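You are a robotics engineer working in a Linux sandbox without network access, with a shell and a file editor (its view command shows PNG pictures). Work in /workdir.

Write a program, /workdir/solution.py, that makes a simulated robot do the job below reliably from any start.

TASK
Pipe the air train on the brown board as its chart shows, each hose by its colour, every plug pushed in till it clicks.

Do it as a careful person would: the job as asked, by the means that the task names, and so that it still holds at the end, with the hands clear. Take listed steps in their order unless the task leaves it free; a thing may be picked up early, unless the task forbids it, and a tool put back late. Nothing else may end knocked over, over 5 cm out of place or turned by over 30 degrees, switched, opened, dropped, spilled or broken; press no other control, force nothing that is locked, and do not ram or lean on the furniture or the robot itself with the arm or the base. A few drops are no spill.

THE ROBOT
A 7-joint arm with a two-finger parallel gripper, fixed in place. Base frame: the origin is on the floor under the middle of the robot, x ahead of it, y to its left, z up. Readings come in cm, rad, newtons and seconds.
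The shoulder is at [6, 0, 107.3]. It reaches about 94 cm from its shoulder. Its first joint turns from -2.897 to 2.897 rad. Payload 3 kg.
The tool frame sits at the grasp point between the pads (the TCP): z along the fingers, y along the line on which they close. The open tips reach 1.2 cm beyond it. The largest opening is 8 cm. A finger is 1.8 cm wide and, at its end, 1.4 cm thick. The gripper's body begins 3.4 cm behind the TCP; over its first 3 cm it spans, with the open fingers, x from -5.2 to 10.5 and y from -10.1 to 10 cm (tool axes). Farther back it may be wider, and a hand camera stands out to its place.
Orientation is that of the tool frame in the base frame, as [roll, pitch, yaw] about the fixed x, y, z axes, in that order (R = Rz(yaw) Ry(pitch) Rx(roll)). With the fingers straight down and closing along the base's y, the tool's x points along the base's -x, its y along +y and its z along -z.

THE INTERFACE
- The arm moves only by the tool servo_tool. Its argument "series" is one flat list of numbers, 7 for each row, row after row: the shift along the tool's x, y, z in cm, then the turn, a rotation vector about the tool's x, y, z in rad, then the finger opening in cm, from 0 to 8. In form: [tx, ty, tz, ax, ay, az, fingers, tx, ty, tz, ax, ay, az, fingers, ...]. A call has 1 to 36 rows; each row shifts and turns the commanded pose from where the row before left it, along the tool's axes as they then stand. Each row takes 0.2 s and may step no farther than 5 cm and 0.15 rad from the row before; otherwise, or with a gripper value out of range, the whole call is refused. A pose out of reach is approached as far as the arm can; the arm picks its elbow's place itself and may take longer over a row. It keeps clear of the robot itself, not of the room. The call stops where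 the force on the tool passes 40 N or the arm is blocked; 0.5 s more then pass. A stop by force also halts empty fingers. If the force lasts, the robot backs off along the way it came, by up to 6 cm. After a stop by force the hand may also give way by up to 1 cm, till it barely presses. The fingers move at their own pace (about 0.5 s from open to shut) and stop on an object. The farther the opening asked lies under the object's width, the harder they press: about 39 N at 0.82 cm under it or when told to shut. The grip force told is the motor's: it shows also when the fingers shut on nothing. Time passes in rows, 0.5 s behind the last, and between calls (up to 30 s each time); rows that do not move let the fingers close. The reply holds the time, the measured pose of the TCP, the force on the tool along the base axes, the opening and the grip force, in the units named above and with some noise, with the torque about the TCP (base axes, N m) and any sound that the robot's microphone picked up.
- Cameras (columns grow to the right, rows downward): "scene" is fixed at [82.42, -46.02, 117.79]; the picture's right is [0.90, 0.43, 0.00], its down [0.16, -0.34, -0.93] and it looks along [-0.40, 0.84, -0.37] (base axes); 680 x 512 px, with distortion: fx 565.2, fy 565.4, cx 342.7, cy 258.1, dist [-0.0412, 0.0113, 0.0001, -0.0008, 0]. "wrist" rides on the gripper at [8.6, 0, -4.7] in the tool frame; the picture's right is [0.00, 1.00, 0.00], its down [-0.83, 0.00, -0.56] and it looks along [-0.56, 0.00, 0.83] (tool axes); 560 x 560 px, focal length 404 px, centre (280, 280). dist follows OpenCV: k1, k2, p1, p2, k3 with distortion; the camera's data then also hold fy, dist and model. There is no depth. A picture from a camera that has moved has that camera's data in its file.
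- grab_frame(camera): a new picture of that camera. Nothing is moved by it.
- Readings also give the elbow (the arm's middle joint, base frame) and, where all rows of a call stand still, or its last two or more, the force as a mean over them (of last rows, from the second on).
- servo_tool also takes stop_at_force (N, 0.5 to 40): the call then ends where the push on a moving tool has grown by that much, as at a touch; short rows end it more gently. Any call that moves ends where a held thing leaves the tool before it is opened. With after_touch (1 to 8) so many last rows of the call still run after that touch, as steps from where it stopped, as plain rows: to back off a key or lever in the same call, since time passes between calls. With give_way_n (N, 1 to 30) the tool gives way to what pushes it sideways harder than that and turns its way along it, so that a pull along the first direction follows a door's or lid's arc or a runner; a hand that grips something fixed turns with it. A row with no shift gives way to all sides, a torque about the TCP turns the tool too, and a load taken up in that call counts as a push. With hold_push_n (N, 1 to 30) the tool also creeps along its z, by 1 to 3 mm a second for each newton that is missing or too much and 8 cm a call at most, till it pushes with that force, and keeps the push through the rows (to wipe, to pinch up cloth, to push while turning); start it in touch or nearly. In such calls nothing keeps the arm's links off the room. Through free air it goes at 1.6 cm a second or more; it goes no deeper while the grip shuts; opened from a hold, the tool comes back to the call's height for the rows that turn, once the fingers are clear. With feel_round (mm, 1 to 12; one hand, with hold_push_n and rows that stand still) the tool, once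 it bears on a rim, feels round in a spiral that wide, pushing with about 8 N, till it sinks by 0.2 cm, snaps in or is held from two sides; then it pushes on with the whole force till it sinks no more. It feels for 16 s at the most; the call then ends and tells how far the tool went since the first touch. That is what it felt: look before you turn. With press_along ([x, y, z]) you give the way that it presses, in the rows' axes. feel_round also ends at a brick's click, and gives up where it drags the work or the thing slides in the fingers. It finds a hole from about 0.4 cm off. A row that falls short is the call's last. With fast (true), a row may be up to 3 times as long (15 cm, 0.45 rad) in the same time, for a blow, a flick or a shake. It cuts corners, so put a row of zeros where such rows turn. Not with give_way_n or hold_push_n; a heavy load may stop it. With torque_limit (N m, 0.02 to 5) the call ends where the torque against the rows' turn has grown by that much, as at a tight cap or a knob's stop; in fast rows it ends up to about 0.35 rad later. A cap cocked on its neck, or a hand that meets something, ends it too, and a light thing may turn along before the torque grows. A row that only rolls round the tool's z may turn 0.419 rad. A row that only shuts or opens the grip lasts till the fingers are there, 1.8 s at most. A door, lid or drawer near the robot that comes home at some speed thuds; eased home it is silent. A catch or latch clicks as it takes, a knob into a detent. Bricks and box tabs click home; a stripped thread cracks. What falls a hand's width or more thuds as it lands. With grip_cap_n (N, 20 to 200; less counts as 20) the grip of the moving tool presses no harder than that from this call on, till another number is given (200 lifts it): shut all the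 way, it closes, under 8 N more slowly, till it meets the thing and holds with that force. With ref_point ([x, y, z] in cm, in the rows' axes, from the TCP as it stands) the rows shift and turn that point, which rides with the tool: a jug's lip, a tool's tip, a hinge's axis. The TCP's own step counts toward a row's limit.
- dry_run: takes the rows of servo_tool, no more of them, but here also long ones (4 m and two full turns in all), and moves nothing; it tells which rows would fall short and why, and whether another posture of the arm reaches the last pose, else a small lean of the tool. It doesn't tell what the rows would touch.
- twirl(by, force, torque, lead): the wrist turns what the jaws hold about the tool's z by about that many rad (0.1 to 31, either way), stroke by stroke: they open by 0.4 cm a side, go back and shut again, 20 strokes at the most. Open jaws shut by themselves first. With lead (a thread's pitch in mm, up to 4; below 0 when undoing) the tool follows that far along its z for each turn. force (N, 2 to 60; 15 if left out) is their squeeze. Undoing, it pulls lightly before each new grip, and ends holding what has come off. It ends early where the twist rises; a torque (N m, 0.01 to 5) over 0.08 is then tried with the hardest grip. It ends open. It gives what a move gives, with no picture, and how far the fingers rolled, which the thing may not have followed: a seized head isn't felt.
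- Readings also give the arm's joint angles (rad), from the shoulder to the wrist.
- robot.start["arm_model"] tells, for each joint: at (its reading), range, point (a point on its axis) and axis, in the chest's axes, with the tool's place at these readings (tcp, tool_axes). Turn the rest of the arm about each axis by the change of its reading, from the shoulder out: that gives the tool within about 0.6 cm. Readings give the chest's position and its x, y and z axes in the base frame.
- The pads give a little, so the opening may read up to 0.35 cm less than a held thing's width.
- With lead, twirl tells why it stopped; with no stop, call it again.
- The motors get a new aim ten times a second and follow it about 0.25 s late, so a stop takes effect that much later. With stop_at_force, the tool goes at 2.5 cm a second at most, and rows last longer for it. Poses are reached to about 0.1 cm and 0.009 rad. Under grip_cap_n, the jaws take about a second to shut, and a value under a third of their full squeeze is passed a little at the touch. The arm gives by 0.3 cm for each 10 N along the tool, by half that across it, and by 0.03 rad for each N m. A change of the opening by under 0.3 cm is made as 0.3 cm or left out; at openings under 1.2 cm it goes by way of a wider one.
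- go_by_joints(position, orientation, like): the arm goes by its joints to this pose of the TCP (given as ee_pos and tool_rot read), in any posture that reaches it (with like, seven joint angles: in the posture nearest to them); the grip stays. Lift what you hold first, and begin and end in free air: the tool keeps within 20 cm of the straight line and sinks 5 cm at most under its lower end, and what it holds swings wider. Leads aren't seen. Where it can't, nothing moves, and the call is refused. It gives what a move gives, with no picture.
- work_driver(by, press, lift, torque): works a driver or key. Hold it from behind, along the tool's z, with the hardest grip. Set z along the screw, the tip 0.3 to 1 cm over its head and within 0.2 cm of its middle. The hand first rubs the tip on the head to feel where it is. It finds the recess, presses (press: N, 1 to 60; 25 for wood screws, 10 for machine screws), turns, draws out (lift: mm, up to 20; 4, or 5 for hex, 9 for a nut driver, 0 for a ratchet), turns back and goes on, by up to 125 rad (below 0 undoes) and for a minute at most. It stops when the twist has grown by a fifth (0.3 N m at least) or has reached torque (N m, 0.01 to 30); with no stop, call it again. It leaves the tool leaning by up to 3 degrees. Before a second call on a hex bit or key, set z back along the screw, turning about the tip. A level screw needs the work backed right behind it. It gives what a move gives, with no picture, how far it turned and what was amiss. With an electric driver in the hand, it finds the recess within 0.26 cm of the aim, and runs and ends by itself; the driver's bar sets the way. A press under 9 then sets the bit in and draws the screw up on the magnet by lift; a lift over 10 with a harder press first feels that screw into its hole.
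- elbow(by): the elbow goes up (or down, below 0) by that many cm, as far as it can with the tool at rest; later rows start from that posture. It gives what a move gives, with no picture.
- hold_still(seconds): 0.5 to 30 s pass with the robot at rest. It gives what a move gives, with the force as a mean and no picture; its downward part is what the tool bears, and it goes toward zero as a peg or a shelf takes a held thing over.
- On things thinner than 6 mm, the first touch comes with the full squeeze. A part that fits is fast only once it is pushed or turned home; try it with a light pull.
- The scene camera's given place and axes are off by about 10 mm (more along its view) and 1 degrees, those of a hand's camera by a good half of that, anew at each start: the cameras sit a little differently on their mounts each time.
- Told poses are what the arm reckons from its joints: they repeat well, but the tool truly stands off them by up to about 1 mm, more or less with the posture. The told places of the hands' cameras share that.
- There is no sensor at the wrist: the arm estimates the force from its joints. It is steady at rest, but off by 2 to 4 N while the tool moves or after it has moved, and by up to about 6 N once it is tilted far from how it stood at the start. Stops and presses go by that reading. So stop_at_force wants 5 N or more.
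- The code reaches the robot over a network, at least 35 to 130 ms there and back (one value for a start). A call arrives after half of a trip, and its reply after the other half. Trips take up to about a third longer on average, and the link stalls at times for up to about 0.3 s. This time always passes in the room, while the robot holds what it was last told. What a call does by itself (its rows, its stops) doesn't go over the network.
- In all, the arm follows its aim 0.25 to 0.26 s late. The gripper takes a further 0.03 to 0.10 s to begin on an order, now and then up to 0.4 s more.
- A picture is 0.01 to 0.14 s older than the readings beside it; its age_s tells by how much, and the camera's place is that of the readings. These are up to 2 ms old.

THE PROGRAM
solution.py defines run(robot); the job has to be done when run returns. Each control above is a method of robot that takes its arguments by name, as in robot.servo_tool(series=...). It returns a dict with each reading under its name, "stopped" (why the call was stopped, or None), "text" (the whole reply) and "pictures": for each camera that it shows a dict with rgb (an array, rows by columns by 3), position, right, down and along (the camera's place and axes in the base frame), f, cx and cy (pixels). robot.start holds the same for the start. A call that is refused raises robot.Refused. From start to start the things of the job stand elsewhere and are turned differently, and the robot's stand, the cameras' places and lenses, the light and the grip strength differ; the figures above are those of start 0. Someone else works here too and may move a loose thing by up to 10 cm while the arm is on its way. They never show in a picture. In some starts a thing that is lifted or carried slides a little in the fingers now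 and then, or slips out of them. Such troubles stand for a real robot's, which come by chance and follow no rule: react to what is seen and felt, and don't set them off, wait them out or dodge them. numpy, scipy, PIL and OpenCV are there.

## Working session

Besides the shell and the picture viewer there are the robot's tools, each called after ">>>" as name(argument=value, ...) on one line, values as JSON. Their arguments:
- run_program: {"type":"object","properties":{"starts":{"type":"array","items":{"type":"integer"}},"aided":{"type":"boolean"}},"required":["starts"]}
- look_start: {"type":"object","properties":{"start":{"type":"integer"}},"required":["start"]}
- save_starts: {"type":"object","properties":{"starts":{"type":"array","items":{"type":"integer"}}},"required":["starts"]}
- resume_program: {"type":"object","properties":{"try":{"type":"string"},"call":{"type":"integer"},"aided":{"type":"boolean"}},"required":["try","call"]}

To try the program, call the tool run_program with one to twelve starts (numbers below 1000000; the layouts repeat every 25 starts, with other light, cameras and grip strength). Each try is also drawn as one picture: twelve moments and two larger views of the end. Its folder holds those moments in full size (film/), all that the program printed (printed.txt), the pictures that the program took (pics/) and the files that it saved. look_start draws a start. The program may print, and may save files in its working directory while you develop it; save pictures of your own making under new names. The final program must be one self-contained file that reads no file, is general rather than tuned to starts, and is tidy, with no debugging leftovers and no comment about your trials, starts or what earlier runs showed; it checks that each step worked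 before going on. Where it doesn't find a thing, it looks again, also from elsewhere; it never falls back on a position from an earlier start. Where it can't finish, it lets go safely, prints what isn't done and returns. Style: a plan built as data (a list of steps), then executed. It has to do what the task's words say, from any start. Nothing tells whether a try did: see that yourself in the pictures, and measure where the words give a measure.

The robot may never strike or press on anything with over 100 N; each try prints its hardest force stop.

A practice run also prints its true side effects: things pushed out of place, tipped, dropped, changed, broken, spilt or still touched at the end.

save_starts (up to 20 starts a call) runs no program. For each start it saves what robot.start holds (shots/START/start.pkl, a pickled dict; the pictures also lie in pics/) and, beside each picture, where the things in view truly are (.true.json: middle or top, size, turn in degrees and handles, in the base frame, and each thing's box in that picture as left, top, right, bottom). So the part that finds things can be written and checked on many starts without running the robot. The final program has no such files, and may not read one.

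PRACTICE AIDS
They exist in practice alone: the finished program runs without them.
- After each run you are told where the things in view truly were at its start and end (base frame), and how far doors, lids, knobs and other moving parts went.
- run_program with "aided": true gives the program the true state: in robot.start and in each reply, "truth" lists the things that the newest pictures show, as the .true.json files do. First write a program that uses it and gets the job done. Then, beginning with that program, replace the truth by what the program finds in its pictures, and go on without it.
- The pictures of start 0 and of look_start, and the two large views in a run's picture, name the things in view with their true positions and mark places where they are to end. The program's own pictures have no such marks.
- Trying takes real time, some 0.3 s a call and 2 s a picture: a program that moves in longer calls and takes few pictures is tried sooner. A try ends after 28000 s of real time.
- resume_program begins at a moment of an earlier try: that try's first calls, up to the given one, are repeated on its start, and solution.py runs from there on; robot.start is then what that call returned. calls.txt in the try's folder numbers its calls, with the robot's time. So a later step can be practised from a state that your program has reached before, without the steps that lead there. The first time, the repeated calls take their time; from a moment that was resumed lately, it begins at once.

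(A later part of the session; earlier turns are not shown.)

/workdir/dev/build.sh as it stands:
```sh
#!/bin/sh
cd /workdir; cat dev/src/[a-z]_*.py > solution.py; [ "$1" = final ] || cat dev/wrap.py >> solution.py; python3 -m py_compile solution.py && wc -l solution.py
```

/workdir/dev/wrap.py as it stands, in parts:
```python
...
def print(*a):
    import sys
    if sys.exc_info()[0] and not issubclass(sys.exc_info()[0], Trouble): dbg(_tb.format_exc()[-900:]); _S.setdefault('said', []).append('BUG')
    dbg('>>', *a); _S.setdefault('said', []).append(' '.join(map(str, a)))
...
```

```bash
cd /workdir; cat dev/src/i_choose.py; sed -n 150,215p dev/src/f_arm.py
```

```text
# ---------------------------------------------------------------- choosing how to take and where to put

# A plug to take: how the jaws are skewed on it, the grasp, how its other end will hang (None if that is fast),
# the socket that it stands in, if any, and whether its other end is caught somewhere;
# then the postures to come in, its new socket and the hand's heading there.
Pick = namedtuple("Pick", "plug skew grasp hang out_of caught postures socket yaw", defaults=[None] * 5)
# A place to take a hose by: which end is wanted, how far along the hose from that end's plug, and its curvature there.
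Handle = namedtuple("Handle", "point axis radius wanted arc curve")
# A hose to move: how, by which handle and grasp, the postures to come in, and the key poses to its new place.
Move = namedtuple("Move", "kind handle grasp postures way")
# Where a held plug's tip waits, from its socket.
WAITING = np.array([0.0, -8.5, 2.5])


def best_first(options, *tests):
    """Yields (cost, thing) in the order of the costs. Each test gives a further cost and a new thing, or None."""
    queue = sorted((cost, rank, 0, thing) for rank, (cost, thing) in enumerate(options))
    while queue:
        cost, rank, passed, thing = heapq.heappop(queue)
        if passed == len(tests):
            yield cost, thing
        elif result := tests[passed](thing):
            heapq.heappush(queue, (cost + result[0], rank, passed + 1, result[1]))


class Planner(Watcher):
    """Chooses grasps and ways. It remembers grasps that missed, moves that were tried, and awkward hangs."""

    def __init__(self, robot):
        super().__init__(robot)
        self.missed = []
        self.tried, self.awkward = ({colour: [] for colour in CHART} for _ in range(2))

    def placements(self, colour, held, hang):
        """Sockets and headings for the held plug that hand and arm reach with ease, with costs, the best first."""
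        free, options = self.free_sockets(colour) if hang is None else CHART[colour], []
        obstacles = self.obstacles(free)
        hoses = np.vstack([np.zeros((0, 3)), *(line for other, line in self.arm.arches.items() if other != colour)])
        for socket, yaw in product(free, np.radians(np.arange(-80, 81, 10))):
            pose = upright(held, yaw, seat(socket).tip)
            brushed = gap((hoses - pose.p) @ pose.R, [*PALM_BOXES, WRIST_BOX]) < HOSE_RADIUS
            cost = abs(yaw) + 0.06 * brushed.sum()
            if hang is not None:
                cost += hanging_cost(socket, free[1 - free.index(socket)], yaw, hang)
                s, d, _ = hanging_place(socket, yaw, hang)
                cost += 2 * sum(abs(s - x[0]) < 2.5 and d > x[1] - 1.2 for x in self.awkward[colour])
            options.append((cost, (socket, yaw)))

        def room(place):
            pose = upright(held, place[1], seat(place[0]).tip)
            least = clearance((*finger_boxes(2.0), *PALM_BOXES), 0.6, *pose, obstacles)
            return 60 * max(0.0, 0.3 - least), place

        def ease(place):
            poses = [upright(held, place[1], tip) for tip in (seat(place[0]).tip, SOCKETS[place[0]] + WAITING)]
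            least = min(max(map(self.arm.kinematics.margin, self.arm.postures(pose)), default=0) for pose in poses)
            return least and (10 * max(0.0, 0.4 - least), place)

        return best_first(options, room, ease)

    def completed(self, colour, pick):
        """The pick with a socket to which the arm can carry the plug, and the cost of that; or None."""
        plug = skewed(pick.plug, pick.grasp.way, pick.skew)
        held = plug.moved(inverse(pick.grasp.pose))
        for cost, (socket, yaw) in islice(self.placements(colour, held, pick.hang), 3):
            goal = upright(held, yaw, SOCKETS[socket] + WAITING)
            ways = carry_ways(pick.grasp, plug, goal, pick.out_of, pick.caught)
            if postures := self.arm.entries_for(pick.grasp, ways, colour, [held.tip]):
                return cost, pick._replace(postures=postures, socket=socket, yaw=yaw)
        return None

    def onward_costs(self, colour):
        """For each loose end, how much worse it is to seat it first than the other one."""
        ends = self.ends[colour]
        if self.anchor(colour) is not None or not ends[0].plug:
            return np.zeros(len(ends))
        hangs = [end.hang for end in ends] + [np.array([-ends[0].side * HANG_ASIDE, 0, -HANG_LOWER])]
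        costs = np.array([next(self.placements(colour, HELD, hang), [99])[0] for hang in hangs[:2]])
        return (costs - costs.min())[:len(ends)]

    def choose_pick(self, colour):
        """The best slanted grasp on a loose plug, or None."""
        obstacles, balls, options, blocked = self.obstacles(), balls_of(sum(self.ends.values(), [])), [], []
        for end, onward in zip(self.ends[colour], self.onward_costs(colour)):
            if not end.plug or onward > 4.6 + 2.5 * len(self.tried[colour]):
                continue
            around = end.without_stretch(balls, end.plug.at(2.4))
            hang = end.hang if self.anchor(colour) is None else None
            for (way, cost), skew, slant, opening in product(
                    ways_onto(end.plug.axis), (0, 8, -8, 16, -16, 24, -24), (45, 49, 40, 54, 35, 59), (3.4, 2.4)):
                cost += onward + abs(skew) / 8 + abs(slant - 45) / 6 + 0.6 * (opening < 3)
                if opening > 2.1 + 0.035 * abs(skew):
                    options.append((cost, (end, around, hang, way, skew, np.radians(slant), opening)))

        def fits(option):
            end, around, hang, way, skew, slant, opening = option
            grasp = plug_grasp(skewed(end.plug, way, skew), way, slant, opening)
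            # A plug that hangs swings away as soon as the gripper's body touches its hose.
            pushes = max(0.0, 0.35 * (end.plug.axis[2] < -0.5) - grasp.hose_room(end.line[:12]))
            missed = sum(map(grasp.resembles, self.missed))
            if pushes > 0.45 or missed > 1 or not self.arm.kinematics.may_reach(grasp.pose):
                return None
            if (clutter := grasp.clutter(around)) > 0.2 or (room := grasp.room(obstacles)) < 0.2:
                return None
            cost = 6 * clutter + 8 * pushes + 2 * missed + (3 + 6 * bool(self.missed)) * max(0.0, 0.7 - room)
            return cost, Pick(end.plug, skew, grasp, hang)

        for _, pick in best_first(options, fits):
            if len(blocked) < 6 and not any(pick.grasp.resembles(grasp, 0.35) for grasp in blocked):
                if self.arm.entries(pick.grasp.before, pick.grasp.pose):
                    if result := self.completed(colour, pick):
                        return result[1]
                    blocked.append(pick.grasp)
        return None

    def standing_grasps(self, socket):
        """Grasps on the plug that stands in the socket, each with a cost and the hand's heading; the best first."""
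        options = []
        for yaw in np.radians(np.arange(-50, 51, 10)):
            grasp = plug_grasp(seat(socket), heading(yaw), SLANT, 2.1)
            if (room := grasp.room(self.obstacles([socket]))) > 0.1:
                options.append((abs(yaw) + 10 * max(0.0, 0.4 - room), (grasp, yaw)))
        return best_first(options)

    def choose_reseat(self, colour):
        """A grasp on the hose's one seated plug, to seat it anew so that the other one hangs within reach; or None."""
        other, = self.free_sockets(colour)
        socket, = self.seated & set(CHART[colour])
        toward = np.sign(SOCKETS[other] - SOCKETS[socket])[0]
        usual = SOCKETS[socket] + [toward * HANG_ASIDE, 0, -HANG_LOWER]
        place, caught = usual if self.hanging[colour] is None else self.hanging[colour], True
        self.awkward[colour].append(place)
        for seen in (end.plug.at(2.4) for end in self.ends[colour] if end.plug and end.plug.axis[2] < -0.5):
            # A plug that is caught on or behind the units doesn't show how it would hang if it were free.
            if seen[2] < SOCKETS[socket][2] - 1 and (seen[1] < 0.5 or seen[0] > BOARD[1]):
                place, caught = seen, False
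                self.awkward[colour].append(seen)
        balls, options = balls_of(end for end in self.ends[colour] if end.plug), []
        balls = balls[np.linalg.norm(balls[:, :2] - SOCKETS[socket][:2], axis=1) > 1.2]
        for cost, (grasp, yaw) in self.standing_grasps(socket):
            hang = turn(-yaw * UP) @ (place - SOCKETS[socket] - UP)
            cost += 6 * grasp.clutter(balls, palm=0.02) + 2 * sum(map(grasp.resembles, self.missed))
            # A hose that arches toward the hand would come to lie on it.
            cost += 1.5 * max(0.0, 3.5 - abs(hang[0])) + next(self.placements(colour, HELD, hang), [99])[0]
            options.append((cost, Pick(seat(socket), 0, grasp, hang, socket, caught)))
        results = (self.completed(colour, pick) for _, pick in best_first(options))
        return next((result[1] for result in results if result), None)

    def suits(self, plug):
        """Whether a plug that lay about so could be grasped slantwise and turned upright, with some leeway."""
        level = Plug(np.r_[plug.tip[:2], 0.72], unit(plug.axis * [1, 1, 0]))
        grasps = [plug_grasp(skewed(level, UP, skew), -UP) for skew in (0, -20, 20)]
        return (level.axis[1] < 0.5 and all(self.arm.kinematics.may_reach(grasp.before, 3.5) for grasp in grasps)
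                and clearance(PALM_BOXES, 1.2, *grasps[0].pose, SOLIDS[1:]) > 1.2 and grasps[0].room(SOLIDS) > 0.5
                and all(self.arm.postures(grasp.pose) for grasp in grasps))

    def resting_places(self, colour, aside):
        """Where before the board a plug could be laid, with the hose's other one to that side; the best first."""
        others, places = self.other_balls(colour)[:, :3], []
        for s, sign in product(range(-5, 50, 5), (1, -1)):
            plug, partner = (Plug(np.array([s, -12 + sign * np.sign(aside) * half, 1.1]), np.array([sign, 0, 0.0]))
                             for half in (-3, 3))
            cost = (np.abs(others - plug.at(10))[:, :2] < [15, 9]).all(1).sum() + abs(s - 25)
            if colour != "black" or (s < 10 and sign > 0):
                places.append((cost + 50 * (not self.suits(plug)) + 25 * (not self.suits(partner)), plug))
        return [plug for _, plug in best_first(places)]

    def handles(self, colour):
        """Places to take the hose by, with costs: best a plug, but the middle if it has to be lifted off things."""
        ends, loose, out = self.ends[colour], self.anchor(colour) is None, []
        tangled = loose and not lies_flat(ends)
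        for wanted, onward in zip(ends, self.onward_costs(colour)):
            for end, (back, cost) in product(ends, [(2.7, 0), (1.5, 1.5), (0.7, 3)]):
                if end.plug:
                    arc = back - SLEEVE_END if end is wanted else HOSE_LENGTH + SLEEVE_END - back
                    out.append((onward + cost + 3 * tangled + 5 * (arc > 0),
                                Handle(end.plug.at(back), end.plug.axis, 0.72, wanted, arc, 0.0)))
            line = wanted.line
            first = 0 if wanted.plug or not loose else max(0, HOSE_LENGTH - len(line)) // 2
            for k in range(2, min(len(line) - 2, HOSE_LENGTH if loose else 13)):
                point, arc, to_middle = line[k], first + k, HOSE_LENGTH / 2 - first - k
                axis, curve = unit(line[k - 1] - line[k + 1]), np.linalg.norm(line[k - 2] + line[k + 2] - 2 * point) / 4
                if 0 < point[2] < 1.0:
                    point, axis = np.r_[point[:2], HOSE_RADIUS], unit(axis * [1, 1, 0])
                cost = min(4.5 + arc / 4, 3 + abs(to_middle) / 2) if tangled else 1.5 + arc / 4 + 10 * curve
                handle = Handle(point, axis * np.sign(to_middle), HOSE_RADIUS, wanted, arc, curve)
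                out.append((onward + min(cost, 7), handle))
        return [(cost, handle) for cost, handle in out if handle.point[2] > 0 and inland(handle.point) > 0.5]

    def handle_grasps(self, colour):
        """Handles with grasps by which the hose can be moved, each with a cost: the best two for each stretch."""
        obstacles, balls, options, taken = self.obstacles(), balls_of(sum(self.ends.values(), [])), [], []
        for (cost, handle), skew, slant, camera in product(
                self.handles(colour), (0, 20, -20, 35, -35), np.radians([0, 25, -25, 48, -48]), (1, -1)):
            cost += 2 * sum(np.linalg.norm(handle.point - move.handle.point) < 2.5 for move in self.tried[colour])
            options.append((cost + abs(slant) * 2 + (skew / 16) ** 2, (handle, skew, slant, camera)))

        def is_new(handle):
            return sum(other.wanted is handle.wanted and abs(other.arc - handle.arc) < 4 for other in taken) < 2

        def fits(option):
            handle, skew, slant, camera = option
            way, opening = ways_onto(handle.axis)[0][0], 2 * handle.radius + 1.3 + 0.03 * abs(skew)
            depth = 1.2 * np.cos(slant) + 0.9 * abs(np.sin(slant)) - min(0.8, handle.point[2] - 0.06)
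            axis = turn(way * np.radians(skew)) @ handle.axis
            grasp = grasp_at(handle.point, axis, way, slant, depth, opening, camera)
            if not is_new(handle) or not self.arm.kinematics.may_reach(grasp.before) or grasp.room(obstacles) < 0.4:
                return None
            end = min(self.ends[colour], key=lambda end: np.linalg.norm(end.balls[:, :3] - handle.point, axis=1).min())
            clutter = grasp.clutter(end.without_stretch(balls, handle.point))
            return 25 * clutter + 4 * sum(map(grasp.resembles, self.missed)), (handle, grasp)

        for cost, (handle, grasp) in best_first(options, fits):
            if is_new(handle) and self.arm.entries(grasp.before, grasp.pose):
                taken.append(handle)
                yield cost, (handle, grasp)

    def swings(self, colour, points, heavy, pivot, outward):
        """Turns about pivot and shifts that leave the points clear, and the heavy ones inland; with costs, in order.

        What lies at the pivot can be drawn outward, but hardly be pushed, or slip sideways.
        """
        rest = cKDTree(np.vstack([self.other_balls(colour)[:, :2], [999, 999]]))
        anchor, options = self.anchor(colour), []
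        for angle in np.radians(np.arange(-96, 97, 6)):
            spin = turn(UP * angle)
            shifts = lattice((-1, 24, -1, 1, 0, 0), 1.0) @ frame(UP, spin @ outward).T
            moved = (pivot + shifts[:, None] + (points - pivot) @ spin.T) * [1, 1, 0]
            fine = (gap(moved, [BOARD, CHART_STAND]).min(1) > 1.0) & (inland(moved) > np.where(heavy, 3.0, -4)).all(1)
            if anchor is not None:
                fine &= np.linalg.norm(moved[:, 0] - anchor, axis=1) < HOSE_LENGTH - 5
            crowding = np.maximum(0, 3.5 - rest.query(moved[..., :2], distance_upper_bound=4)[0]) * (1 + 3 * heavy)
            costs = np.linalg.norm(moved - points * [1, 1, 0], axis=2).mean(1) + 8 * crowding.mean(1)
            costs += (np.maximum(0, np.where(heavy, 6, 1) - inland(moved)) * np.where(heavy, 1.6, 0.6)).max(1)
            options += [(cost, (angle, shift)) for cost, shift in zip(costs[fine], shifts[fine]) if cost < 32]
        return best_first(options)

    def slides(self, colour, handle, grasp):
        """For a hose that lies flat: key poses that slide it to where it suits, with costs.

        Held near a plug or near its bend, the hose swings round the other of the two, and draws that after it.
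        It isn't held in the bend itself: the jaws would straighten that, and spread the plugs.
        """
        ends, wanted, loose = self.ends[colour], handle.wanted, self.anchor(colour) is None
        plug = wanted.plug or Plug(wanted.line[0], unit(wanted.line[0] - wanted.line[2]))
        plugs = [end.plug.at(back) for end in ends if end.plug for back in (1.0, 3.0)]
        points = np.vstack([*plugs, wanted.line[:HOSE_LENGTH if loose else 8:3]])
        near_bend = loose and abs(handle.arc - HOSE_LENGTH / 2) < 10
        pivot = plug.at(2.4) if near_bend else wanted.line[:HOSE_LENGTH // 2 + 1][-1]
        beside = [plug.at(2.4) - end.plug.at(2.4) for end in ends if end.plug and end is not wanted]
        heavy = np.arange(len(points)) < len(plugs)
        swings = self.swings(colour, points, heavy, pivot, handle.point - pivot) if handle.curve < 0.15 else []
        for cost, (angle, shift) in swings:
            motions = sliding(pivot, angle, shift)
            step = plug.moved(motions[-1]).at(2.4) - plug.at(2.4)
            parted = all(np.linalg.norm(x) > 3.6 or (step @ unit(x) > 4.5 and handle.arc < 9) for x in beside)
            clear = min(gap(placed(points * [1, 1, 0], *motion), BOARD).min() for motion in motions[2:]) > -0.1
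            if np.linalg.norm(step) + 12 * abs(angle) > 4 and parted and clear and self.suits(plug.moved(motions[-1])):
                yield max(0.0, cost - 10) / 4, slid(grasp, motions)

    def spreads(self, colour, handle, grasp):
        """For a hose whose plugs lie together: key poses that swing the held leg away from the other, with costs.

        The farther from its plug the leg is held, the more the plug lags.
        """
        ends, arc = self.ends[colour], min(handle.arc, HOSE_LENGTH - handle.arc)
        held, other = sorted(ends, key=lambda end: (end is handle.wanted) != (arc == handle.arc))
        points, left = np.vstack([held.plug.at(np.array([1, 3])), held.line[:9:4]]), unit(np.cross(UP, held.plug.axis))
        side = np.sign(left @ (held.plug.at(2.4) - other.plug.at(2.4)))
        swings = self.swings(colour, points, np.arange(len(points)) < 2, handle.point, side * left) if arc < 13 else []
        for cost, (angle, shift) in swings:
            motions = sliding(handle.point, angle, shift)
            moved = held.plug.moved(motions[-1])
            parted = side * left @ (moved.at(2.4) - other.plug.at(2.4)) - 0.12 * arc
            if 4.8 < parted < 7 and -0.01 < side * angle < 0.45:
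                awkward = not self.suits(moved if held is handle.wanted else other.plug)
                yield max(0.0, cost - 10) / 4 + 6 * awkward, slid(grasp, motions)

    def lifts(self, colour, handle, grasp):
        """Key poses that lift the hose clear of everything, bring it before the board and lay it along that."""
        to_middle, height = HOSE_LENGTH / 2 - handle.arc, 14 if colour == "black" else 30
        aside = handle.wanted.side * np.sign(to_middle)
        hold = compose(inverse(Pose(handle.point, frame(grasp.way, handle.axis))), grasp.pose)
        first, back = raised(grasp.pose, SLIDE_HEIGHT), SLEEVE_END + HOSE_LENGTH / 2 - abs(to_middle)
        # What hangs over the table's edge is drawn away from it, or it would catch there.
        overhangs = any(end.line[:, 2].min() < -4 for end in self.ends[colour])
        start = Pose(np.array([first.p[0], TABLE_TOP[2] - 6, first.p[2] + 4]), first.R) if overhangs else first
        for place, side in product(self.resting_places(colour, aside), (1, -1)):
            if abs(to_middle) < 5:
                goal = compose(Pose(np.array([place.at(19)[0], -10.5, 1.1]), frame(-UP, side * heading(0))), hold)
                over = Pose(goal.p + 14 * place.axis + (height - 5) * UP, goal.R)
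            else:
                goal = compose(Pose(place.at(back), frame(-UP, place.axis)), hold)
                over = raised(goal, height)
            drawn = 8 * (side < 0) * unit((self.arm.kinematics.shoulder - start.p) * [1, 1, 0])
            s, d, _ = start.p + drawn
            yield 0.0, [first, start, Pose(np.array([s, d, over.p[2] + 3]), first.R),
                        Pose(np.array([s, min(d, over.p[1]), over.p[2] + 2]), over.R), over, raised(goal, 3), goal]

    def choose_move(self, colour):
        """How to take the hose to a better place, in a way that hasn't been tried too often.

        Lifting comes last: a hose that is lifted may take along one that crosses it.
        """
        ends = self.ends[colour]
        crossed = (np.linalg.norm(self.other_balls(colour)[:, None, :2] - ends[0].line[:, :2], axis=2) < 0.8).any()
        kinds = [(5 + 4 * crossed, self.lifts), *[(0, self.slides)] * lies_flat(ends),
                 *[(-2, self.spreads)] * (lies_flat(ends) and lie_together(ends))]
        options = [(cost + extra + 3.5 * sum(move.kind == kind for move in self.tried[colour]), (kind, *hold))
                   for cost, hold in islice(self.handle_grasps(colour), 20) for extra, kind in kinds]

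        def carried(option):
            kind, handle, grasp = option
            reached = ((cost, way) for cost, way in islice(kind(colour, handle, grasp), 16) if all(
                Grasp(pose, -UP, grasp.opening).room(SOLIDS) > 0.3 and self.arm.postures(pose) for pose in way[::-1]))
            for cost, way in islice(reached, 3):
                if postures := self.arm.entries_for(grasp, [way[:-1]], colour):
                    return cost, Move(kind, handle, grasp, postures, way)
            return None

        for _, move in best_first(options, carried):
            return move
        raise Trouble(f"the hand can't bring the {colour} hose to a better place")
        """Postures before a grasp from which the hose can be carried on by one of the ways, the best first."""
        lasts = self.postures(ways[0][-1])[:4]
        routes = [(q, self.route(self.kinematics.nudged(q, ways[0][0]), ways, lasts, load, hose))
                  for q in self.entries(grasp.before, grasp.pose)[:6 * bool(lasts)]]
        return [q for q, _ in sorted((x for x in routes if x[1]), key=lambda x: x[1].cost)]

    def detours(self, goal):
        """Ways to the goal: straight, then ever farther round by the front and over the top."""
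        yield []
        if self.solids is SOLIDS:
            for front, height in [(-13, 14), (-17, 22), (99, 24), (-22, 34), (99, 44)]:
                yield [Pose(np.array([p[0], min(p[1], front), max(p[2], height)]), R) for p, R in (self.pose, goal)]

    def travel(self, goal, ways=None, postures=None, load=(), hose=None, gently=False):
        """Goes to the goal by the joints, through the poses of one of the ways."""
        lasts = (postures or self.postures(goal))[:8]
        for _ in range(7):
            keyed = [[self.pose, *way, goal] for way in ways or self.detours(goal)]
            if not (route := self.route(self.joints, keyed, lasts, load, hose)):
                break
            if self._follow(route.Q, goal, np.clip(route.room - 0.8, 0.4, 2.0 if hose else 4.0), gently):
                return
            ways = ways and [rest_of(keys, self.pose) for keys in keyed]
        raise NoWay("the arm finds no clear way to its next pose")

    def _follow(self, Q, goal, leeway, gently):
        """Runs a joint path in a few straight pieces that stray no more than leeway; false if the arm left it.

        A joint move is too quick to stop at a snag: gently, slow rows move the tool, and it only sets the posture.
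        """
        p, R, _, _ = self.kinematics.forward(Q)
        poses = [*map(Pose, p[:-1], R[:-1]), goal]
        corners = np.array([[0, -10, -4], [0, 10, -4], [10, 0, -5], [0, 0, 2.0]])
        planned, i = placed(corners, p, R), 0
        while i < len(Q) - 1:
            j = i + 1
            while j + 1 < len(Q) and np.abs(Q[j + 1] - Q[i]).max() < (0.5 if gently else 1.3):
                straight = placed(corners, *self.kinematics.forward(np.linspace(Q[i], Q[j + 1], j + 2 - i))[:2])
                if (np.linalg.norm(straight - planned[i:j + 2], axis=2).max(1) > leeway[i:j + 2]).any():
                    break
                j += 1
            # With the upper arm upright, the robot may settle in quite another posture.
            while i + 1 < j < len(Q) - 1 and abs(Q[j, 1]) < 0.06:
                j -= 1
            if gently and not self.line(poses[i + 1:j + 1], step=0.8) and "blocked" not in self.reading["stopped"]:
                raise Trouble(f"a slow pull ended early ({self.reading['stopped']})")
            while j > i and not self._go(poses[j], Q[j]) and not gently:
                j = (i + j) // 2
            if j == i:
                j += 1
                self.line([poses[j]], step=1.5, stop_at_force=15)
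            if self.reading["stopped"]:
                self.jams.append(self.pose.p)
                raise Trouble(f"a move ended early ({self.reading['stopped']})")
            if np.abs(self.joints - Q[j]).max() > 0.6 or np.linalg.norm(self.pose.p - poses[j].p) > 1:
                return False
            i = j
        return True

    def _go(self, pose, posture):
        """One move by the joints; false if the robot refuses it."""
        p, R = compose(self.origin, pose)
        with suppress(self.robot.Refused):
            self.order("go_by_joints", position=p.tolist(), orientation=Rot.from_matrix(R).as_euler("xyz").tolist(),
                       like=posture.tolist())
            return True
```

```bash
cd /workdir; dev/build.sh final && python tmp/lint.py; cp solution.py dev/final_049.py; rm -rf dev/src_049; cp -r dev/src dev/src_049; wc -l solution.py; python -c "import solution; print('ok')"; tail -5 solution.py
```

```text
1978 solution.py
1978 solution.py
ok
                        for socket in SOCKETS for colour in CHART if socket in CHART[colour]),
                      *(Step(f"check the {colour} hose", Job.inspect, (colour,), 3) for colour in order * 2),
                      Step("draw the hand clear", Job.park, (), 2)])
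    missing = [f"{colour} in {socket}" for colour in CHART for socket in job.free_sockets(colour)]
    print("not done: " + ", ".join(missing) if missing else "all nine plugs are in")
```

>>> run_program(starts=[800,801,802,803,804,805,806,807,808,809,810,811], aided=false)

```text
start 800: the program ran to its end; ended at 1675 s after 1068 calls; force stops 0; side effects: none; picture: runs/049_start800/film.png
truly, at the start (base frame, cm): blue air hose middle [80.5, 24.2, 74.5]; blue hose plug middle [71.1, 16.7, 74.8], turned 25.0 degrees; blue hose plug middle [69.5, 22.2, 74.7], turned -93.0 degrees; red air hose middle [25.3, 37.2, 74.4]; red hose plug middle [35.7, 31.5, 74.7], turned 43.0 degrees; red hose plug middle [32.0, 28.3, 74.7], turned 42.0 degrees; yellow air hose middle [50.7, 21.1, 74.4]; yellow hose plug middle [39.4, 24.6, 74.7], turned -125.0 degrees; yellow hose plug middle [42.4, 28.4, 74.7], turned -127.0 degrees; green air hose middle [73.0, 17.6, 75.2]; green hose plug middle [72.5, 6.1, 74.8], turned -1.0 degrees; green hose plug middle [68.9, 8.0, 74.9], turned -17.0 degrees; black air hose middle [23.8, 64.0, 76.9]; black hose plug middle [12.1, 59.5, 74.7], turned -55.0 degrees
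truly, at the end (base frame, cm): blue air hose middle [39.6, 47.4, 96.2]; blue hose plug middle [44.0, 41.7, 86.1], turned 93.0 degrees; blue hose plug middle [35.2, 50.5, 84.6], turned 92.0 degrees; red air hose middle [47.2, 41.5, 94.6]; red hose plug middle [53.5, 32.3, 86.1], turned 99.0 degrees; red hose plug middle [37.9, 47.8, 84.6], turned 77.0 degrees; yellow air hose middle [51.1, 34.9, 95.9]; yellow hose plug middle [56.1, 29.6, 86.1], turned 94.0 degrees; yellow hose plug middle [47.4, 38.3, 84.1], turned 92.0 degrees; green air hose middle [55.3, 30.6, 94.0]; green hose plug middle [50.0, 35.6, 84.1], turned 175.0 degrees; green hose plug middle [60.9, 24.8, 84.1], turned -111.0 degrees; black air hose middle [34.2, 52.7, 92.6]; black hose plug middle [41.3, 44.4, 86.1], turned 51.0 degrees
red plug clicked into FOAM IN
red plug clicked into FLOW OUT
yellow plug clicked into FOAM OUT
yellow plug clicked into TRAP IN
pipe the green hose: the green plug doesn't sit right in the fingers
green plug clicked into METER IN
green plug clicked into METER IN
green plug clicked into METER IN
green plug clicked into METER IN
green plug clicked into METER IN
pipe the green hose: its second plug stays out of the hand's reach
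pipe the green hose: the green plug doesn't stand in METER IN
green plug clicked into METER IN
green plug clicked into TRAP OUT
blue plug clicked into DRYER OUT
blue plug clicked into FLOW IN
black plug clicked into DRYER IN
all nine plugs are in

start 801: the program ran to its end; ended at 842 s after 588 calls; force stops 0; side effects: none; picture: runs/049_start801/film.png
truly, at the start (base frame, cm): blue air hose middle [69.4, 10.8, 74.4]; blue hose plug middle [61.3, 1.9, 74.7], turned -63.0 degrees; blue hose plug middle [59.4, 6.4, 74.7], turned -59.0 degrees; red air hose middle [20.3, 52.0, 74.4]; red hose plug middle [29.2, 44.2, 74.7], turned 31.0 degrees; red hose plug middle [24.9, 41.9, 74.7], turned 30.0 degrees; yellow air hose middle [45.7, 27.4, 74.4]; yellow hose plug middle [34.9, 30.9, 74.7], turned -118.0 degrees; yellow hose plug middle [37.3, 35.1, 74.7], turned -129.0 degrees; green air hose middle [71.6, 14.2, 74.9]; green hose plug middle [69.9, 2.1, 74.8], turned 69.0 degrees; green hose plug middle [64.1, 5.9, 74.8], turned 61.0 degrees; black air hose middle [21.0, 64.0, 76.9]
truly, at the end (base frame, cm): blue air hose middle [39.6, 47.5, 96.2]; blue hose plug middle [44.0, 41.7, 86.1], turned 95.0 degrees; blue hose plug middle [35.2, 50.5, 84.6], turned 49.0 degrees; red air hose middle [47.4, 41.2, 94.1]; red hose plug middle [37.9, 47.8, 84.6], turned -6.0 degrees; red hose plug middle [53.4, 32.3, 86.1], turned -5.0 degrees; yellow air hose middle [52.6, 35.4, 95.8]; yellow hose plug middle [56.1, 29.6, 86.1], turned 95.0 degrees; yellow hose plug middle [47.4, 38.3, 84.1], turned 103.0 degrees; green air hose middle [55.7, 31.9, 94.2]; green hose plug middle [60.9, 24.8, 84.1], turned 95.0 degrees; green hose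 plug middle [50.0, 35.6, 84.1], turned 67.0 degrees; black air hose middle [33.9, 52.8, 92.9]; black hose plug middle [41.3, 44.4, 86.1], turned 47.0 degrees
red plug clicked into FOAM IN
red plug clicked into FLOW OUT
yellow plug clicked into FOAM OUT
yellow plug clicked into TRAP IN
green plug clicked into METER IN
green plug clicked into TRAP OUT
blue plug clicked into DRYER OUT
blue plug clicked into FLOW IN
black plug clicked into DRYER IN
all nine plugs are in

start 802: the program ran to its end; ended at 835 s after 594 calls; force stops 0; side effects: none; picture: runs/049_start802/film.png
truly, at the start (base frame, cm): blue air hose middle [84.5, 12.9, 74.4]; blue hose plug middle [74.7, 6.1, 74.7], turned -93.0 degrees; blue hose plug middle [73.5, 10.9, 74.7], turned -73.0 degrees; red air hose middle [29.4, 37.3, 74.4]; red hose plug middle [39.1, 30.6, 74.7], turned 37.0 degrees; red hose plug middle [35.1, 27.8, 74.7], turned 36.0 degrees; yellow air hose middle [52.2, 18.8, 74.4]; yellow hose plug middle [40.6, 21.1, 74.7], turned -120.0 degrees; yellow hose plug middle [43.2, 25.2, 74.7], turned -121.0 degrees; green air hose middle [73.9, 7.6, 75.2]; green hose plug middle [69.1, -1.9, 74.7], turned -41.0 degrees; green hose plug middle [65.0, 0.5, 74.7], turned -28.0 degrees; black air hose middle [29.3, 58.9, 77.0]; black hose plug middle [15.4, 59.0, 74.7], turned -58.0 degrees
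truly, at the end (base frame, cm): blue air hose middle [46.7, 40.4, 96.2]; blue hose plug middle [51.0, 34.7, 86.1], turned 91.0 degrees; blue hose plug middle [42.3, 43.4, 84.6], turned 89.0 degrees; red air hose middle [53.9, 34.1, 94.5]; red hose plug middle [45.0, 40.7, 84.6], turned -21.0 degrees; red hose plug middle [60.5, 25.2, 86.1], turned -9.0 degrees; yellow air hose middle [58.1, 27.8, 95.9]; yellow hose plug middle [63.2, 22.5, 86.1], turned 94.0 degrees; yellow hose plug middle [54.4, 31.3, 84.1], turned 95.0 degrees; green air hose middle [62.3, 22.9, 93.3]; green hose plug middle [57.2, 28.5, 84.1], turned 39.0 degrees; green hose plug middle [67.9, 17.8, 84.1], turned 40.0 degrees; black air hose middle [40.9, 45.6, 92.8]; black hose plug middle [48.3, 37.4, 86.1], turned 47.0 degrees
red plug clicked into FOAM IN
red plug clicked into FLOW OUT
yellow plug clicked into FOAM OUT
yellow plug clicked into TRAP IN
green plug clicked into METER IN
green plug clicked into TRAP OUT
blue plug clicked into DRYER OUT
blue plug clicked into FLOW IN
black plug clicked into DRYER IN
all nine plugs are in

start 803: the program ran to its end; ended at 876 s after 610 calls; force stops 0; side effects: none; picture: runs/049_start803/film.png
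truly, at the start (base frame, cm): blue air hose middle [65.6, 38.8, 74.4]; blue hose plug middle [62.1, 27.5, 74.7], turned -35.0 degrees; blue hose plug middle [58.3, 30.4, 74.7], turned -37.0 degrees; red air hose middle [14.6, 56.4, 74.4]; red hose plug middle [25.5, 51.7, 74.7], turned 49.0 degrees; red hose plug middle [22.2, 48.2, 74.7], turned 48.0 degrees; yellow air hose middle [41.3, 31.8, 74.4]; yellow hose plug middle [31.4, 38.4, 74.7], turned -142.0 degrees; yellow hose plug middle [35.4, 41.2, 74.7], turned -143.0 degrees; green air hose middle [65.7, 25.7, 74.4]; green hose plug middle [59.7, 15.5, 74.7], turned -49.0 degrees; green hose plug middle [56.6, 19.3, 74.7], turned -50.0 degrees; black air hose middle [14.8, 77.1, 76.9]; black hose plug middle [2.7, 70.7, 74.7], turned -57.0 degrees
truly, at the end (base frame, cm): blue air hose middle [31.8, 60.8, 96.2]; blue hose plug middle [36.9, 55.9, 86.1], turned 96.0 degrees; blue hose plug middle [28.1, 64.6, 84.6], turned 86.0 degrees; red air hose middle [39.1, 55.2, 95.0]; red hose plug middle [46.4, 46.4, 86.1], turned 96.0 degrees; red hose plug middle [30.8, 61.9, 84.6], turned 80.0 degrees; yellow air hose middle [44.0, 49.1, 95.9]; yellow hose plug middle [49.1, 43.7, 86.1], turned 94.0 degrees; yellow hose plug middle [40.3, 52.5, 84.1], turned 92.0 degrees; green air hose middle [48.5, 45.1, 94.7]; green hose plug middle [53.8, 39.0, 84.1], turned 96.0 degrees; green hose plug middle [43.0, 49.8, 84.1], turned 89.0 degrees; black air hose middle [23.3, 64.8, 91.9]; black hose plug middle [34.2, 58.6, 86.1], turned 52.0 degrees
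red plug clicked into FOAM IN
red plug clicked into FLOW OUT
pipe the yellow hose: the open hand stopped short of its grasp
yellow plug clicked into FOAM OUT
yellow plug clicked into TRAP IN
blue plug clicked into DRYER OUT
blue plug clicked into FLOW IN
green plug clicked into METER IN
green plug clicked into TRAP OUT
black plug clicked into DRYER IN
all nine plugs are in

start 804: the program ran to its end; ended at 4592 s after 2924 calls; force stops 0; side effects: none; picture: runs/049_start804/film.png
truly, at the start (base frame, cm): blue air hose middle [66.5, 9.2, 74.6]; blue hose plug middle [56.6, 2.5, 74.8], turned -49.0 degrees; blue hose plug middle [55.7, 7.5, 74.8], turned -68.0 degrees; red air hose middle [21.4, 43.4, 74.4]; red hose plug middle [28.2, 33.5, 74.7], turned 5.0 degrees; red hose plug middle [23.4, 32.7, 74.7], turned 10.0 degrees; yellow air hose middle [44.5, 21.1, 74.4]; yellow hose plug middle [33.5, 25.2, 74.7], turned -129.0 degrees; yellow hose plug middle [36.5, 29.0, 74.7], turned -133.0 degrees; green air hose middle [70.6, 2.4, 75.0]; green hose plug middle [68.4, -8.6, 75.0], turned 154.0 degrees; green hose plug middle [66.6, -7.6, 74.8], turned 159.0 degrees; black air hose middle [18.2, 59.2, 76.9]; black hose plug middle [5.2, 53.3, 74.7], turned -68.0 degrees; air train chart middle [49.0, 56.8, 87.3], turned -37.0 degrees
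truly, at the end (base frame, cm): blue air hose middle [34.5, 43.1, 89.6]; blue hose plug middle [40.5, 38.2, 86.1], turned -128.0 degrees; blue hose plug middle [31.7, 46.9, 84.6], turned 30.0 degrees; red air hose middle [43.7, 37.5, 94.5]; red hose plug middle [34.4, 44.2, 84.6], turned -32.0 degrees; red hose plug middle [49.9, 28.7, 86.1], turned -41.0 degrees; yellow air hose middle [47.9, 31.4, 95.9]; yellow hose plug middle [52.6, 26.0, 86.1], turned 94.0 degrees; yellow hose plug middle [43.9, 34.8, 84.1], turned 90.0 degrees; green air hose middle [51.9, 27.1, 93.4]; green hose plug middle [57.3, 21.3, 84.1], turned -141.0 degrees; green hose plug middle [46.5, 32.1, 84.1], turned -177.0 degrees; black air hose middle [27.1, 47.3, 92.0]; black hose plug middle [37.7, 40.9, 86.1], turned 52.0 degrees
red plug clicked into FOAM IN
red plug clicked into FLOW OUT
yellow plug clicked into FOAM OUT
yellow plug clicked into TRAP IN
pipe the green hose: no plug of the green hose can be grasped
green plug clicked into METER IN
green plug clicked into TRAP OUT
blue plug clicked into DRYER OUT
blue plug clicked into FLOW IN
pipe the blue hose: the blue plug doesn't stand in FLOW IN
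blue plug clicked into FLOW IN
blue plug clicked into FLOW IN
blue plug clicked into FLOW IN
blue plug clicked into DRYER OUT
pipe the blue hose: the blue plug doesn't sit right in the fingers
blue plug clicked into DRYER OUT
blue plug clicked into FLOW IN
blue plug clicked into FLOW IN
blue plug clicked into DRYER OUT
blue plug clicked into FLOW IN
pipe the blue hose: its second plug stays out of the hand's reach
blue plug clicked into DRYER OUT
blue plug clicked into DRYER OUT
blue plug clicked into DRYER OUT
blue plug clicked into FLOW IN
blue plug clicked into DRYER OUT
pipe the blue hose: its second plug stays out of the hand's reach
pipe the blue hose: the blue plug doesn't sit right in the fingers
blue plug clicked into DRYER OUT
blue plug clicked into DRYER OUT
blue plug clicked into DRYER OUT
blue plug clicked into DRYER OUT
blue plug clicked into DRYER OUT
pipe the blue hose: its second plug stays out of the hand's reach
blue plug clicked into FLOW IN
blue plug clicked into FLOW IN
blue plug clicked into FLOW IN
blue plug clicked into FLOW IN
blue plug clicked into DRYER OUT
pipe the blue hose: its second plug stays out of the hand's reach
black plug clicked into DRYER IN
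blue plug clicked into DRYER OUT
blue plug clicked into DRYER OUT
blue plug clicked into DRYER OUT
check the blue hose: the blue plug doesn't sit right in the fingers
blue plug clicked into FLOW IN
all nine plugs are in

start 805: the program ran to its end; ended at 912 s after 600 calls; force stops 0; side effects: none; picture: runs/049_start805/film.png
truly, at the start (base frame, cm): blue air hose middle [78.7, 26.3, 74.4]; blue hose plug middle [75.9, 14.7, 74.7], turned -32.0 degrees; blue hose plug middle [71.9, 17.5, 74.7], turned -33.0 degrees; red air hose middle [31.1, 41.6, 74.4]; red hose plug middle [40.3, 34.1, 74.7], turned 33.0 degrees; red hose plug middle [36.1, 31.6, 74.7], turned 32.0 degrees; yellow air hose middle [53.4, 14.4, 74.4]; yellow hose plug middle [46.1, 23.7, 74.7], turned -163.0 degrees; yellow hose plug middle [50.7, 25.1, 74.7], turned -162.0 degrees; green air hose middle [84.4, 13.2, 74.4]; green hose plug middle [81.2, 1.8, 74.7], turned -34.0 degrees; green hose plug middle [77.3, 4.7, 74.7], turned -35.0 degrees; black air hose middle [29.4, 65.0, 76.9]; black hose plug middle [15.2, 63.6, 74.7], turned -67.0 degrees
truly, at the end (base frame, cm): blue air hose middle [46.8, 47.6, 96.1]; blue hose plug middle [51.0, 41.7, 86.1], turned 94.0 degrees; blue hose plug middle [42.3, 50.5, 84.6], turned 85.0 degrees; red air hose middle [54.2, 41.4, 94.6]; red hose plug middle [60.5, 32.3, 86.1], turned 93.0 degrees; red hose plug middle [45.0, 47.8, 84.6], turned 81.0 degrees; yellow air hose middle [58.2, 34.9, 95.9]; yellow hose plug middle [63.2, 29.6, 86.1], turned 93.0 degrees; yellow hose plug middle [54.4, 38.3, 84.1], turned 94.0 degrees; green air hose middle [62.4, 31.5, 94.2]; green hose plug middle [67.9, 24.8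, 84.1], turned 95.0 degrees; green hose plug middle [57.1, 35.6, 84.1], turned 80.0 degrees; black air hose middle [41.0, 52.8, 92.8]; black hose plug middle [48.3, 44.4, 86.1], turned 50.0 degrees
red plug clicked into FOAM IN
red plug clicked into FLOW OUT
yellow plug clicked into FOAM OUT
yellow plug clicked into TRAP IN
green plug clicked into METER IN
green plug clicked into TRAP OUT
blue plug clicked into DRYER OUT
blue plug clicked into FLOW IN
black plug clicked into DRYER IN
all nine plugs are in

start 806: the program ran to its end; ended at 940 s after 639 calls; force stops 0; side effects: none; picture: runs/049_start806/film.png
truly, at the start (base frame, cm): blue air hose middle [75.1, 15.5, 74.4]; blue hose plug middle [72.6, 4.6, 74.8], turned -95.0 degrees; blue hose plug middle [68.2, 6.4, 74.8], turned -101.0 degrees; red air hose middle [31.5, 33.8, 74.4]; red hose plug middle [40.8, 26.4, 74.7], turned 34.0 degrees; red hose plug middle [36.6, 23.9, 74.7], turned 32.0 degrees; yellow air hose middle [62.5, 7.6, 74.4]; yellow hose plug middle [53.1, 13.1, 74.7], turned -122.0 degrees; yellow hose plug middle [56.0, 17.1, 74.7], turned 116.0 degrees; green air hose middle [79.1, 7.6, 74.4]; green hose plug middle [80.1, -4.2, 74.7], turned -14.0 degrees; green hose plug middle [75.4, -2.8, 74.7], turned -13.0 degrees; black air hose middle [30.1, 56.8, 76.9]; black hose plug middle [18.0, 52.1, 74.7], turned -56.0 degrees; air train chart middle [58.4, 57.4, 87.3], turned -46.0 degrees
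truly, at the end (base frame, cm): blue air hose middle [45.8, 38.8, 95.6]; blue hose plug middle [42.3, 43.4, 84.6], turned -9.0 degrees; blue hose plug middle [51.1, 34.7, 86.1], turned -4.0 degrees; red air hose middle [55.2, 35.2, 93.8]; red hose plug middle [60.5, 25.2, 86.1], turned 96.0 degrees; red hose plug middle [44.9, 40.7, 84.6], turned 73.0 degrees; yellow air hose middle [58.4, 27.7, 94.7]; yellow hose plug middle [54.5, 31.2, 84.1], turned 56.0 degrees; yellow hose plug middle [63.2, 22.5, 86.1], turned 45.0 degrees; green air hose middle [62.6, 23.8, 94.8]; green hose plug middle [67.9, 17.8, 84.1], turned 95.0 degrees; green hose plug middle [57.1, 28.5, 84.1], turned 89.0 degrees; black air hose middle [39.8, 44.6, 92.8]; black hose plug middle [48.3, 37.4, 86.1], turned 49.0 degrees
red plug clicked into FOAM IN
red plug clicked into FLOW OUT
yellow plug clicked into FOAM OUT
yellow plug clicked into TRAP IN
green plug clicked into METER IN
green plug clicked into TRAP OUT
blue plug clicked into DRYER OUT
blue plug clicked into FLOW IN
black plug clicked into DRYER IN
all nine plugs are in

start 807: the program ran to its end; ended at 1060 s after 728 calls; force stops 0; side effects: none; picture: runs/049_start807/film.png
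truly, at the start (base frame, cm): blue air hose middle [80.5, 16.8, 74.6]; blue hose plug middle [71.3, 9.3, 74.8], turned 28.0 degrees; blue hose plug middle [70.0, 13.6, 74.8], turned 29.0 degrees; red air hose middle [28.3, 45.0, 74.4]; red hose plug middle [35.8, 35.5, 74.7], turned 3.0 degrees; red hose plug middle [31.0, 34.9, 74.7], turned 8.0 degrees; yellow air hose middle [45.5, 18.4, 74.4]; yellow hose plug middle [35.9, 25.4, 74.7], turned -145.0 degrees; yellow hose plug middle [40.0, 28.1, 74.7], turned -145.0 degrees; green air hose middle [77.5, 12.0, 74.7]; green hose plug middle [77.3, 0.2, 74.8], turned -11.0 degrees; green hose plug middle [72.4, 2.0, 74.8], turned -17.0 degrees; black air hose middle [24.3, 60.5, 77.0]; black hose plug middle [10.2, 56.8, 74.7], turned -59.0 degrees
truly, at the end (base frame, cm): blue air hose middle [42.8, 42.4, 96.3]; blue hose plug middle [38.8, 46.9, 84.6], turned -89.0 degrees; blue hose plug middle [47.5, 38.2, 86.1], turned -100.0 degrees; red air hose middle [48.7, 37.8, 94.9]; red hose plug middle [57.0, 28.7, 86.1], turned 92.0 degrees; red hose plug middle [41.5, 44.2, 84.6], turned 87.0 degrees; yellow air hose middle [54.5, 31.2, 95.9]; yellow hose plug middle [59.7, 26.0, 86.1], turned 93.0 degrees; yellow hose plug middle [50.9, 34.8, 84.1], turned 103.0 degrees; green air hose middle [58.9, 27.5, 94.7]; green hose plug middle [64.4, 21.3, 84.1], turned 109.0 degrees; green hose plug middle [53.6, 32.1, 84.1], turned 69.0 degrees; black air hose middle [36.3, 48.5, 93.0]; black hose plug middle [44.8, 40.9, 86.1], turned 50.0 degrees
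red plug clicked into FOAM IN
red plug clicked into FLOW OUT
yellow plug clicked into FOAM OUT
yellow plug clicked into TRAP IN
green plug clicked into METER IN
green plug clicked into METER IN
green plug clicked into TRAP OUT
pipe the blue hose: the open hand stopped short of its grasp
blue plug clicked into DRYER OUT
blue plug clicked into FLOW IN
black plug clicked into DRYER IN
all nine plugs are in

start 808: the program ran to its end; ended at 841 s after 588 calls; force stops 0; side effects: none; picture: runs/049_start808/film.png
truly, at the start (base frame, cm): blue air hose middle [60.2, 15.4, 74.5]; blue hose plug middle [48.4, 14.6, 74.8], turned 12.0 degrees; blue hose plug middle [50.0, 12.1, 74.8], turned 5.0 degrees; red air hose middle [20.0, 43.9, 74.4]; red hose plug middle [30.8, 39.1, 74.7], turned 48.0 degrees; red hose plug middle [27.4, 35.6, 74.7], turned 47.0 degrees; yellow air hose middle [47.5, 23.6, 74.4]; yellow hose plug middle [37.7, 30.3, 74.7], turned -143.0 degrees; yellow hose plug middle [41.6, 33.1, 74.7], turned -144.0 degrees; green air hose middle [70.1, 11.8, 74.4]; green hose plug middle [67.6, 0.5, 74.7], turned -32.0 degrees; green hose plug middle [65.8, 1.9, 74.7], turned -20.0 degrees; black air hose middle [21.4, 64.3, 76.9]; black hose plug middle [7.1, 61.5, 74.7], turned -65.0 degrees
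truly, at the end (base frame, cm): blue air hose middle [39.4, 46.2, 96.3]; blue hose plug middle [35.2, 50.5, 84.6], turned -91.0 degrees; blue hose plug middle [44.0, 41.7, 86.1], turned -106.0 degrees; red air hose middle [45.9, 41.0, 95.1]; red hose plug middle [53.4, 32.3, 86.1], turned 96.0 degrees; red hose plug middle [37.9, 47.8, 84.6], turned 67.0 degrees; yellow air hose middle [51.1, 34.9, 95.9]; yellow hose plug middle [56.1, 29.6, 86.1], turned 95.0 degrees; yellow hose plug middle [47.4, 38.3, 84.1], turned 90.0 degrees; green air hose middle [55.4, 30.8, 94.8]; green hose plug middle [60.9, 24.8, 84.1], turned 95.0 degrees; green hose plug middle [50.1, 35.6, 84.1], turned 87.0 degrees; black air hose middle [33.1, 52.3, 93.0]; black hose plug middle [41.3, 44.4, 86.1], turned 47.0 degrees
red plug clicked into FOAM IN
red plug clicked into FLOW OUT
yellow plug clicked into FOAM OUT
yellow plug clicked into TRAP IN
green plug clicked into METER IN
green plug clicked into TRAP OUT
blue plug clicked into DRYER OUT
blue plug clicked into FLOW IN
black plug clicked into DRYER IN
all nine plugs are in

start 809: the program ran to its end; ended at 914 s after 595 calls; force stops 0; side effects: none; picture: runs/049_start809/film.png
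truly, at the start (base frame, cm): blue air hose middle [70.8, 9.1, 74.4]; blue hose plug middle [61.9, 1.2, 74.7], turned -66.0 degrees; blue hose plug middle [60.2, 5.7, 74.7], turned -68.0 degrees; red air hose middle [26.1, 36.3, 74.4]; red hose plug middle [36.7, 31.0, 74.7], turned 45.0 degrees; red hose plug middle [33.1, 27.7, 74.7], turned 44.0 degrees; yellow air hose middle [47.5, 15.4, 74.4]; yellow hose plug middle [38.1, 22.7, 74.7], turned -146.0 degrees; yellow hose plug middle [42.2, 25.2, 74.7], turned -147.0 degrees; green air hose middle [81.5, 6.6, 74.4]; green hose plug middle [72.8, -1.4, 74.7], turned -66.0 degrees; green hose plug middle [71.0, 3.1, 74.7], turned -66.0 degrees; black air hose middle [25.2, 60.7, 76.9]; black hose plug middle [11.8, 57.0, 74.7], turned -57.0 degrees
truly, at the end (base frame, cm): blue air hose middle [42.9, 43.7, 96.2]; blue hose plug middle [47.5, 38.2, 86.1], turned 93.0 degrees; blue hose plug middle [38.7, 46.9, 84.6], turned 90.0 degrees; red air hose middle [50.2, 37.9, 94.9]; red hose plug middle [57.0, 28.7, 86.1], turned 95.0 degrees; red hose plug middle [41.5, 44.2, 84.6], turned 76.0 degrees; yellow air hose middle [54.7, 31.5, 95.9]; yellow hose plug middle [59.7, 26.0, 86.1], turned 94.0 degrees; yellow hose plug middle [50.9, 34.8, 84.1], turned 95.0 degrees; green air hose middle [58.9, 27.2, 94.5]; green hose plug middle [64.4, 21.3, 84.1], turned 94.0 degrees; green hose plug middle [53.6, 32.1, 84.1], turned 77.0 degrees; black air hose middle [37.1, 49.0, 92.9]; black hose plug middle [44.8, 40.9, 86.1], turned 48.0 degrees
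red plug clicked into FOAM IN
red plug clicked into FLOW OUT
yellow plug clicked into FOAM OUT
yellow plug clicked into TRAP IN
green plug clicked into METER IN
green plug clicked into TRAP OUT
blue plug clicked into DRYER OUT
blue plug clicked into FLOW IN
black plug clicked into DRYER IN
all nine plugs are in

start 810: the program ran to its end; ended at 1075 s after 714 calls; force stops 0; side effects: none; picture: runs/049_start810/film.png
truly, at the start (base frame, cm): blue air hose middle [69.2, 18.7, 74.4]; blue hose plug middle [61.9, 9.4, 74.7], turned -57.0 degrees; blue hose plug middle [59.4, 13.6, 74.8], turned -158.0 degrees; red air hose middle [21.3, 40.1, 74.4]; red hose plug middle [31.3, 33.8, 74.7], turned 40.0 degrees; red hose plug middle [27.4, 30.8, 74.7], turned 39.0 degrees; yellow air hose middle [51.2, 14.7, 74.4]; yellow hose plug middle [40.7, 17.6, 74.7], turned -108.0 degrees; yellow hose plug middle [42.5, 22.2, 74.7], turned -149.0 degrees; green air hose middle [66.5, 7.6, 74.4]; green hose plug middle [61.5, -3.2, 74.7], turned -44.0 degrees; green hose plug middle [58.1, 0.3, 74.7], turned -45.0 degrees; black air hose middle [18.7, 60.8, 76.9]; black hose plug middle [4.9, 57.9, 74.7], turned -66.0 degrees
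truly, at the end (base frame, cm): blue air hose middle [35.5, 43.3, 96.2]; blue hose plug middle [40.4, 38.2, 86.1], turned 93.0 degrees; blue hose plug middle [31.7, 46.9, 84.6], turned 86.0 degrees; red air hose middle [43.3, 37.2, 94.6]; red hose plug middle [34.4, 44.2, 84.6], turned 3.0 degrees; red hose plug middle [49.9, 28.7, 86.1], turned -34.0 degrees; yellow air hose middle [48.2, 31.7, 94.8]; yellow hose plug middle [43.9, 34.8, 84.1], turned 57.0 degrees; yellow hose plug middle [52.6, 26.0, 86.1], turned 46.0 degrees; green air hose middle [51.9, 27.3, 94.5]; green hose plug middle [57.3, 21.3, 84.1], turned 93.0 degrees; green hose plug middle [46.5, 32.1, 84.1], turned 76.0 degrees; black air hose middle [29.9, 48.9, 92.8]; black hose plug middle [37.7, 40.9, 86.1], turned 49.0 degrees
red plug clicked into FOAM IN
red plug clicked into FOAM IN
red plug clicked into FLOW OUT
yellow plug clicked into FOAM OUT
yellow plug clicked into TRAP IN
green plug clicked into METER IN
green plug clicked into TRAP OUT
blue plug clicked into DRYER OUT
blue plug clicked into FLOW IN
black plug clicked into DRYER IN
all nine plugs are in

start 811: the program ran to its end; ended at 1364 s after 933 calls; force stops 0; side effects: none; picture: runs/049_start811/film.png
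truly, at the start (base frame, cm): blue air hose middle [67.1, 16.5, 74.4]; blue hose plug middle [59.6, 7.3, 74.7], turned -57.0 degrees; blue hose plug middle [57.2, 11.5, 74.7], turned -59.0 degrees; red air hose middle [20.2, 43.7, 74.4]; red hose plug middle [29.8, 36.8, 74.7], turned 36.0 degrees; red hose plug middle [25.7, 34.1, 74.7], turned 35.0 degrees; yellow air hose middle [44.2, 21.6, 74.4]; yellow hose plug middle [33.3, 25.5, 74.7], turned -125.0 degrees; yellow hose plug middle [36.2, 29.5, 74.7], turned -131.0 degrees; green air hose middle [81.5, 16.2, 74.4]; green hose plug middle [74.2, 6.9, 74.7], turned -56.0 degrees; green hose plug middle [71.7, 11.0, 74.7], turned -57.0 degrees; black air hose middle [18.0, 62.4, 77.0]; black hose plug middle [4.1, 61.9, 74.7], turned -52.0 degrees
truly, at the end (base frame, cm): blue air hose middle [36.8, 44.6, 96.0]; blue hose plug middle [40.4, 38.2, 86.1], turned 93.0 degrees; blue hose plug middle [31.7, 47.0, 84.6], turned 79.0 degrees; red air hose middle [43.8, 38.4, 94.0]; red hose plug middle [34.4, 44.2, 84.6], turned -61.0 degrees; red hose plug middle [49.9, 28.7, 86.1], turned -36.0 degrees; yellow air hose middle [48.4, 31.6, 95.9]; yellow hose plug middle [52.6, 26.0, 86.1], turned 92.0 degrees; yellow hose plug middle [43.8, 34.8, 84.1], turned 96.0 degrees; green air hose middle [52.1, 28.0, 94.2]; green hose plug middle [57.3, 21.3, 84.1], turned 94.0 degrees; green hose plug middle [46.5, 32.1, 84.1], turned 75.0 degrees; black air hose middle [30.8, 49.3, 92.8]; black hose plug middle [37.7, 40.9, 86.1], turned 50.0 degrees
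red plug clicked into FOAM IN
red plug clicked into FOAM IN
red plug clicked into FLOW OUT
pipe the red hose: the red plug doesn't stand in FLOW OUT
red plug clicked into FLOW OUT
red plug clicked into FOAM IN
yellow plug clicked into FOAM OUT
yellow plug clicked into TRAP IN
green plug clicked into METER IN
green plug clicked into TRAP OUT
blue plug clicked into DRYER OUT
pipe the blue hose: a move ended early (stopped in row 2: the arm was blocked (arm near the robot's body); the commanded pose is now the measured one)
blue plug clicked into FLOW IN
black plug clicked into DRYER IN
all nine plugs are in
```

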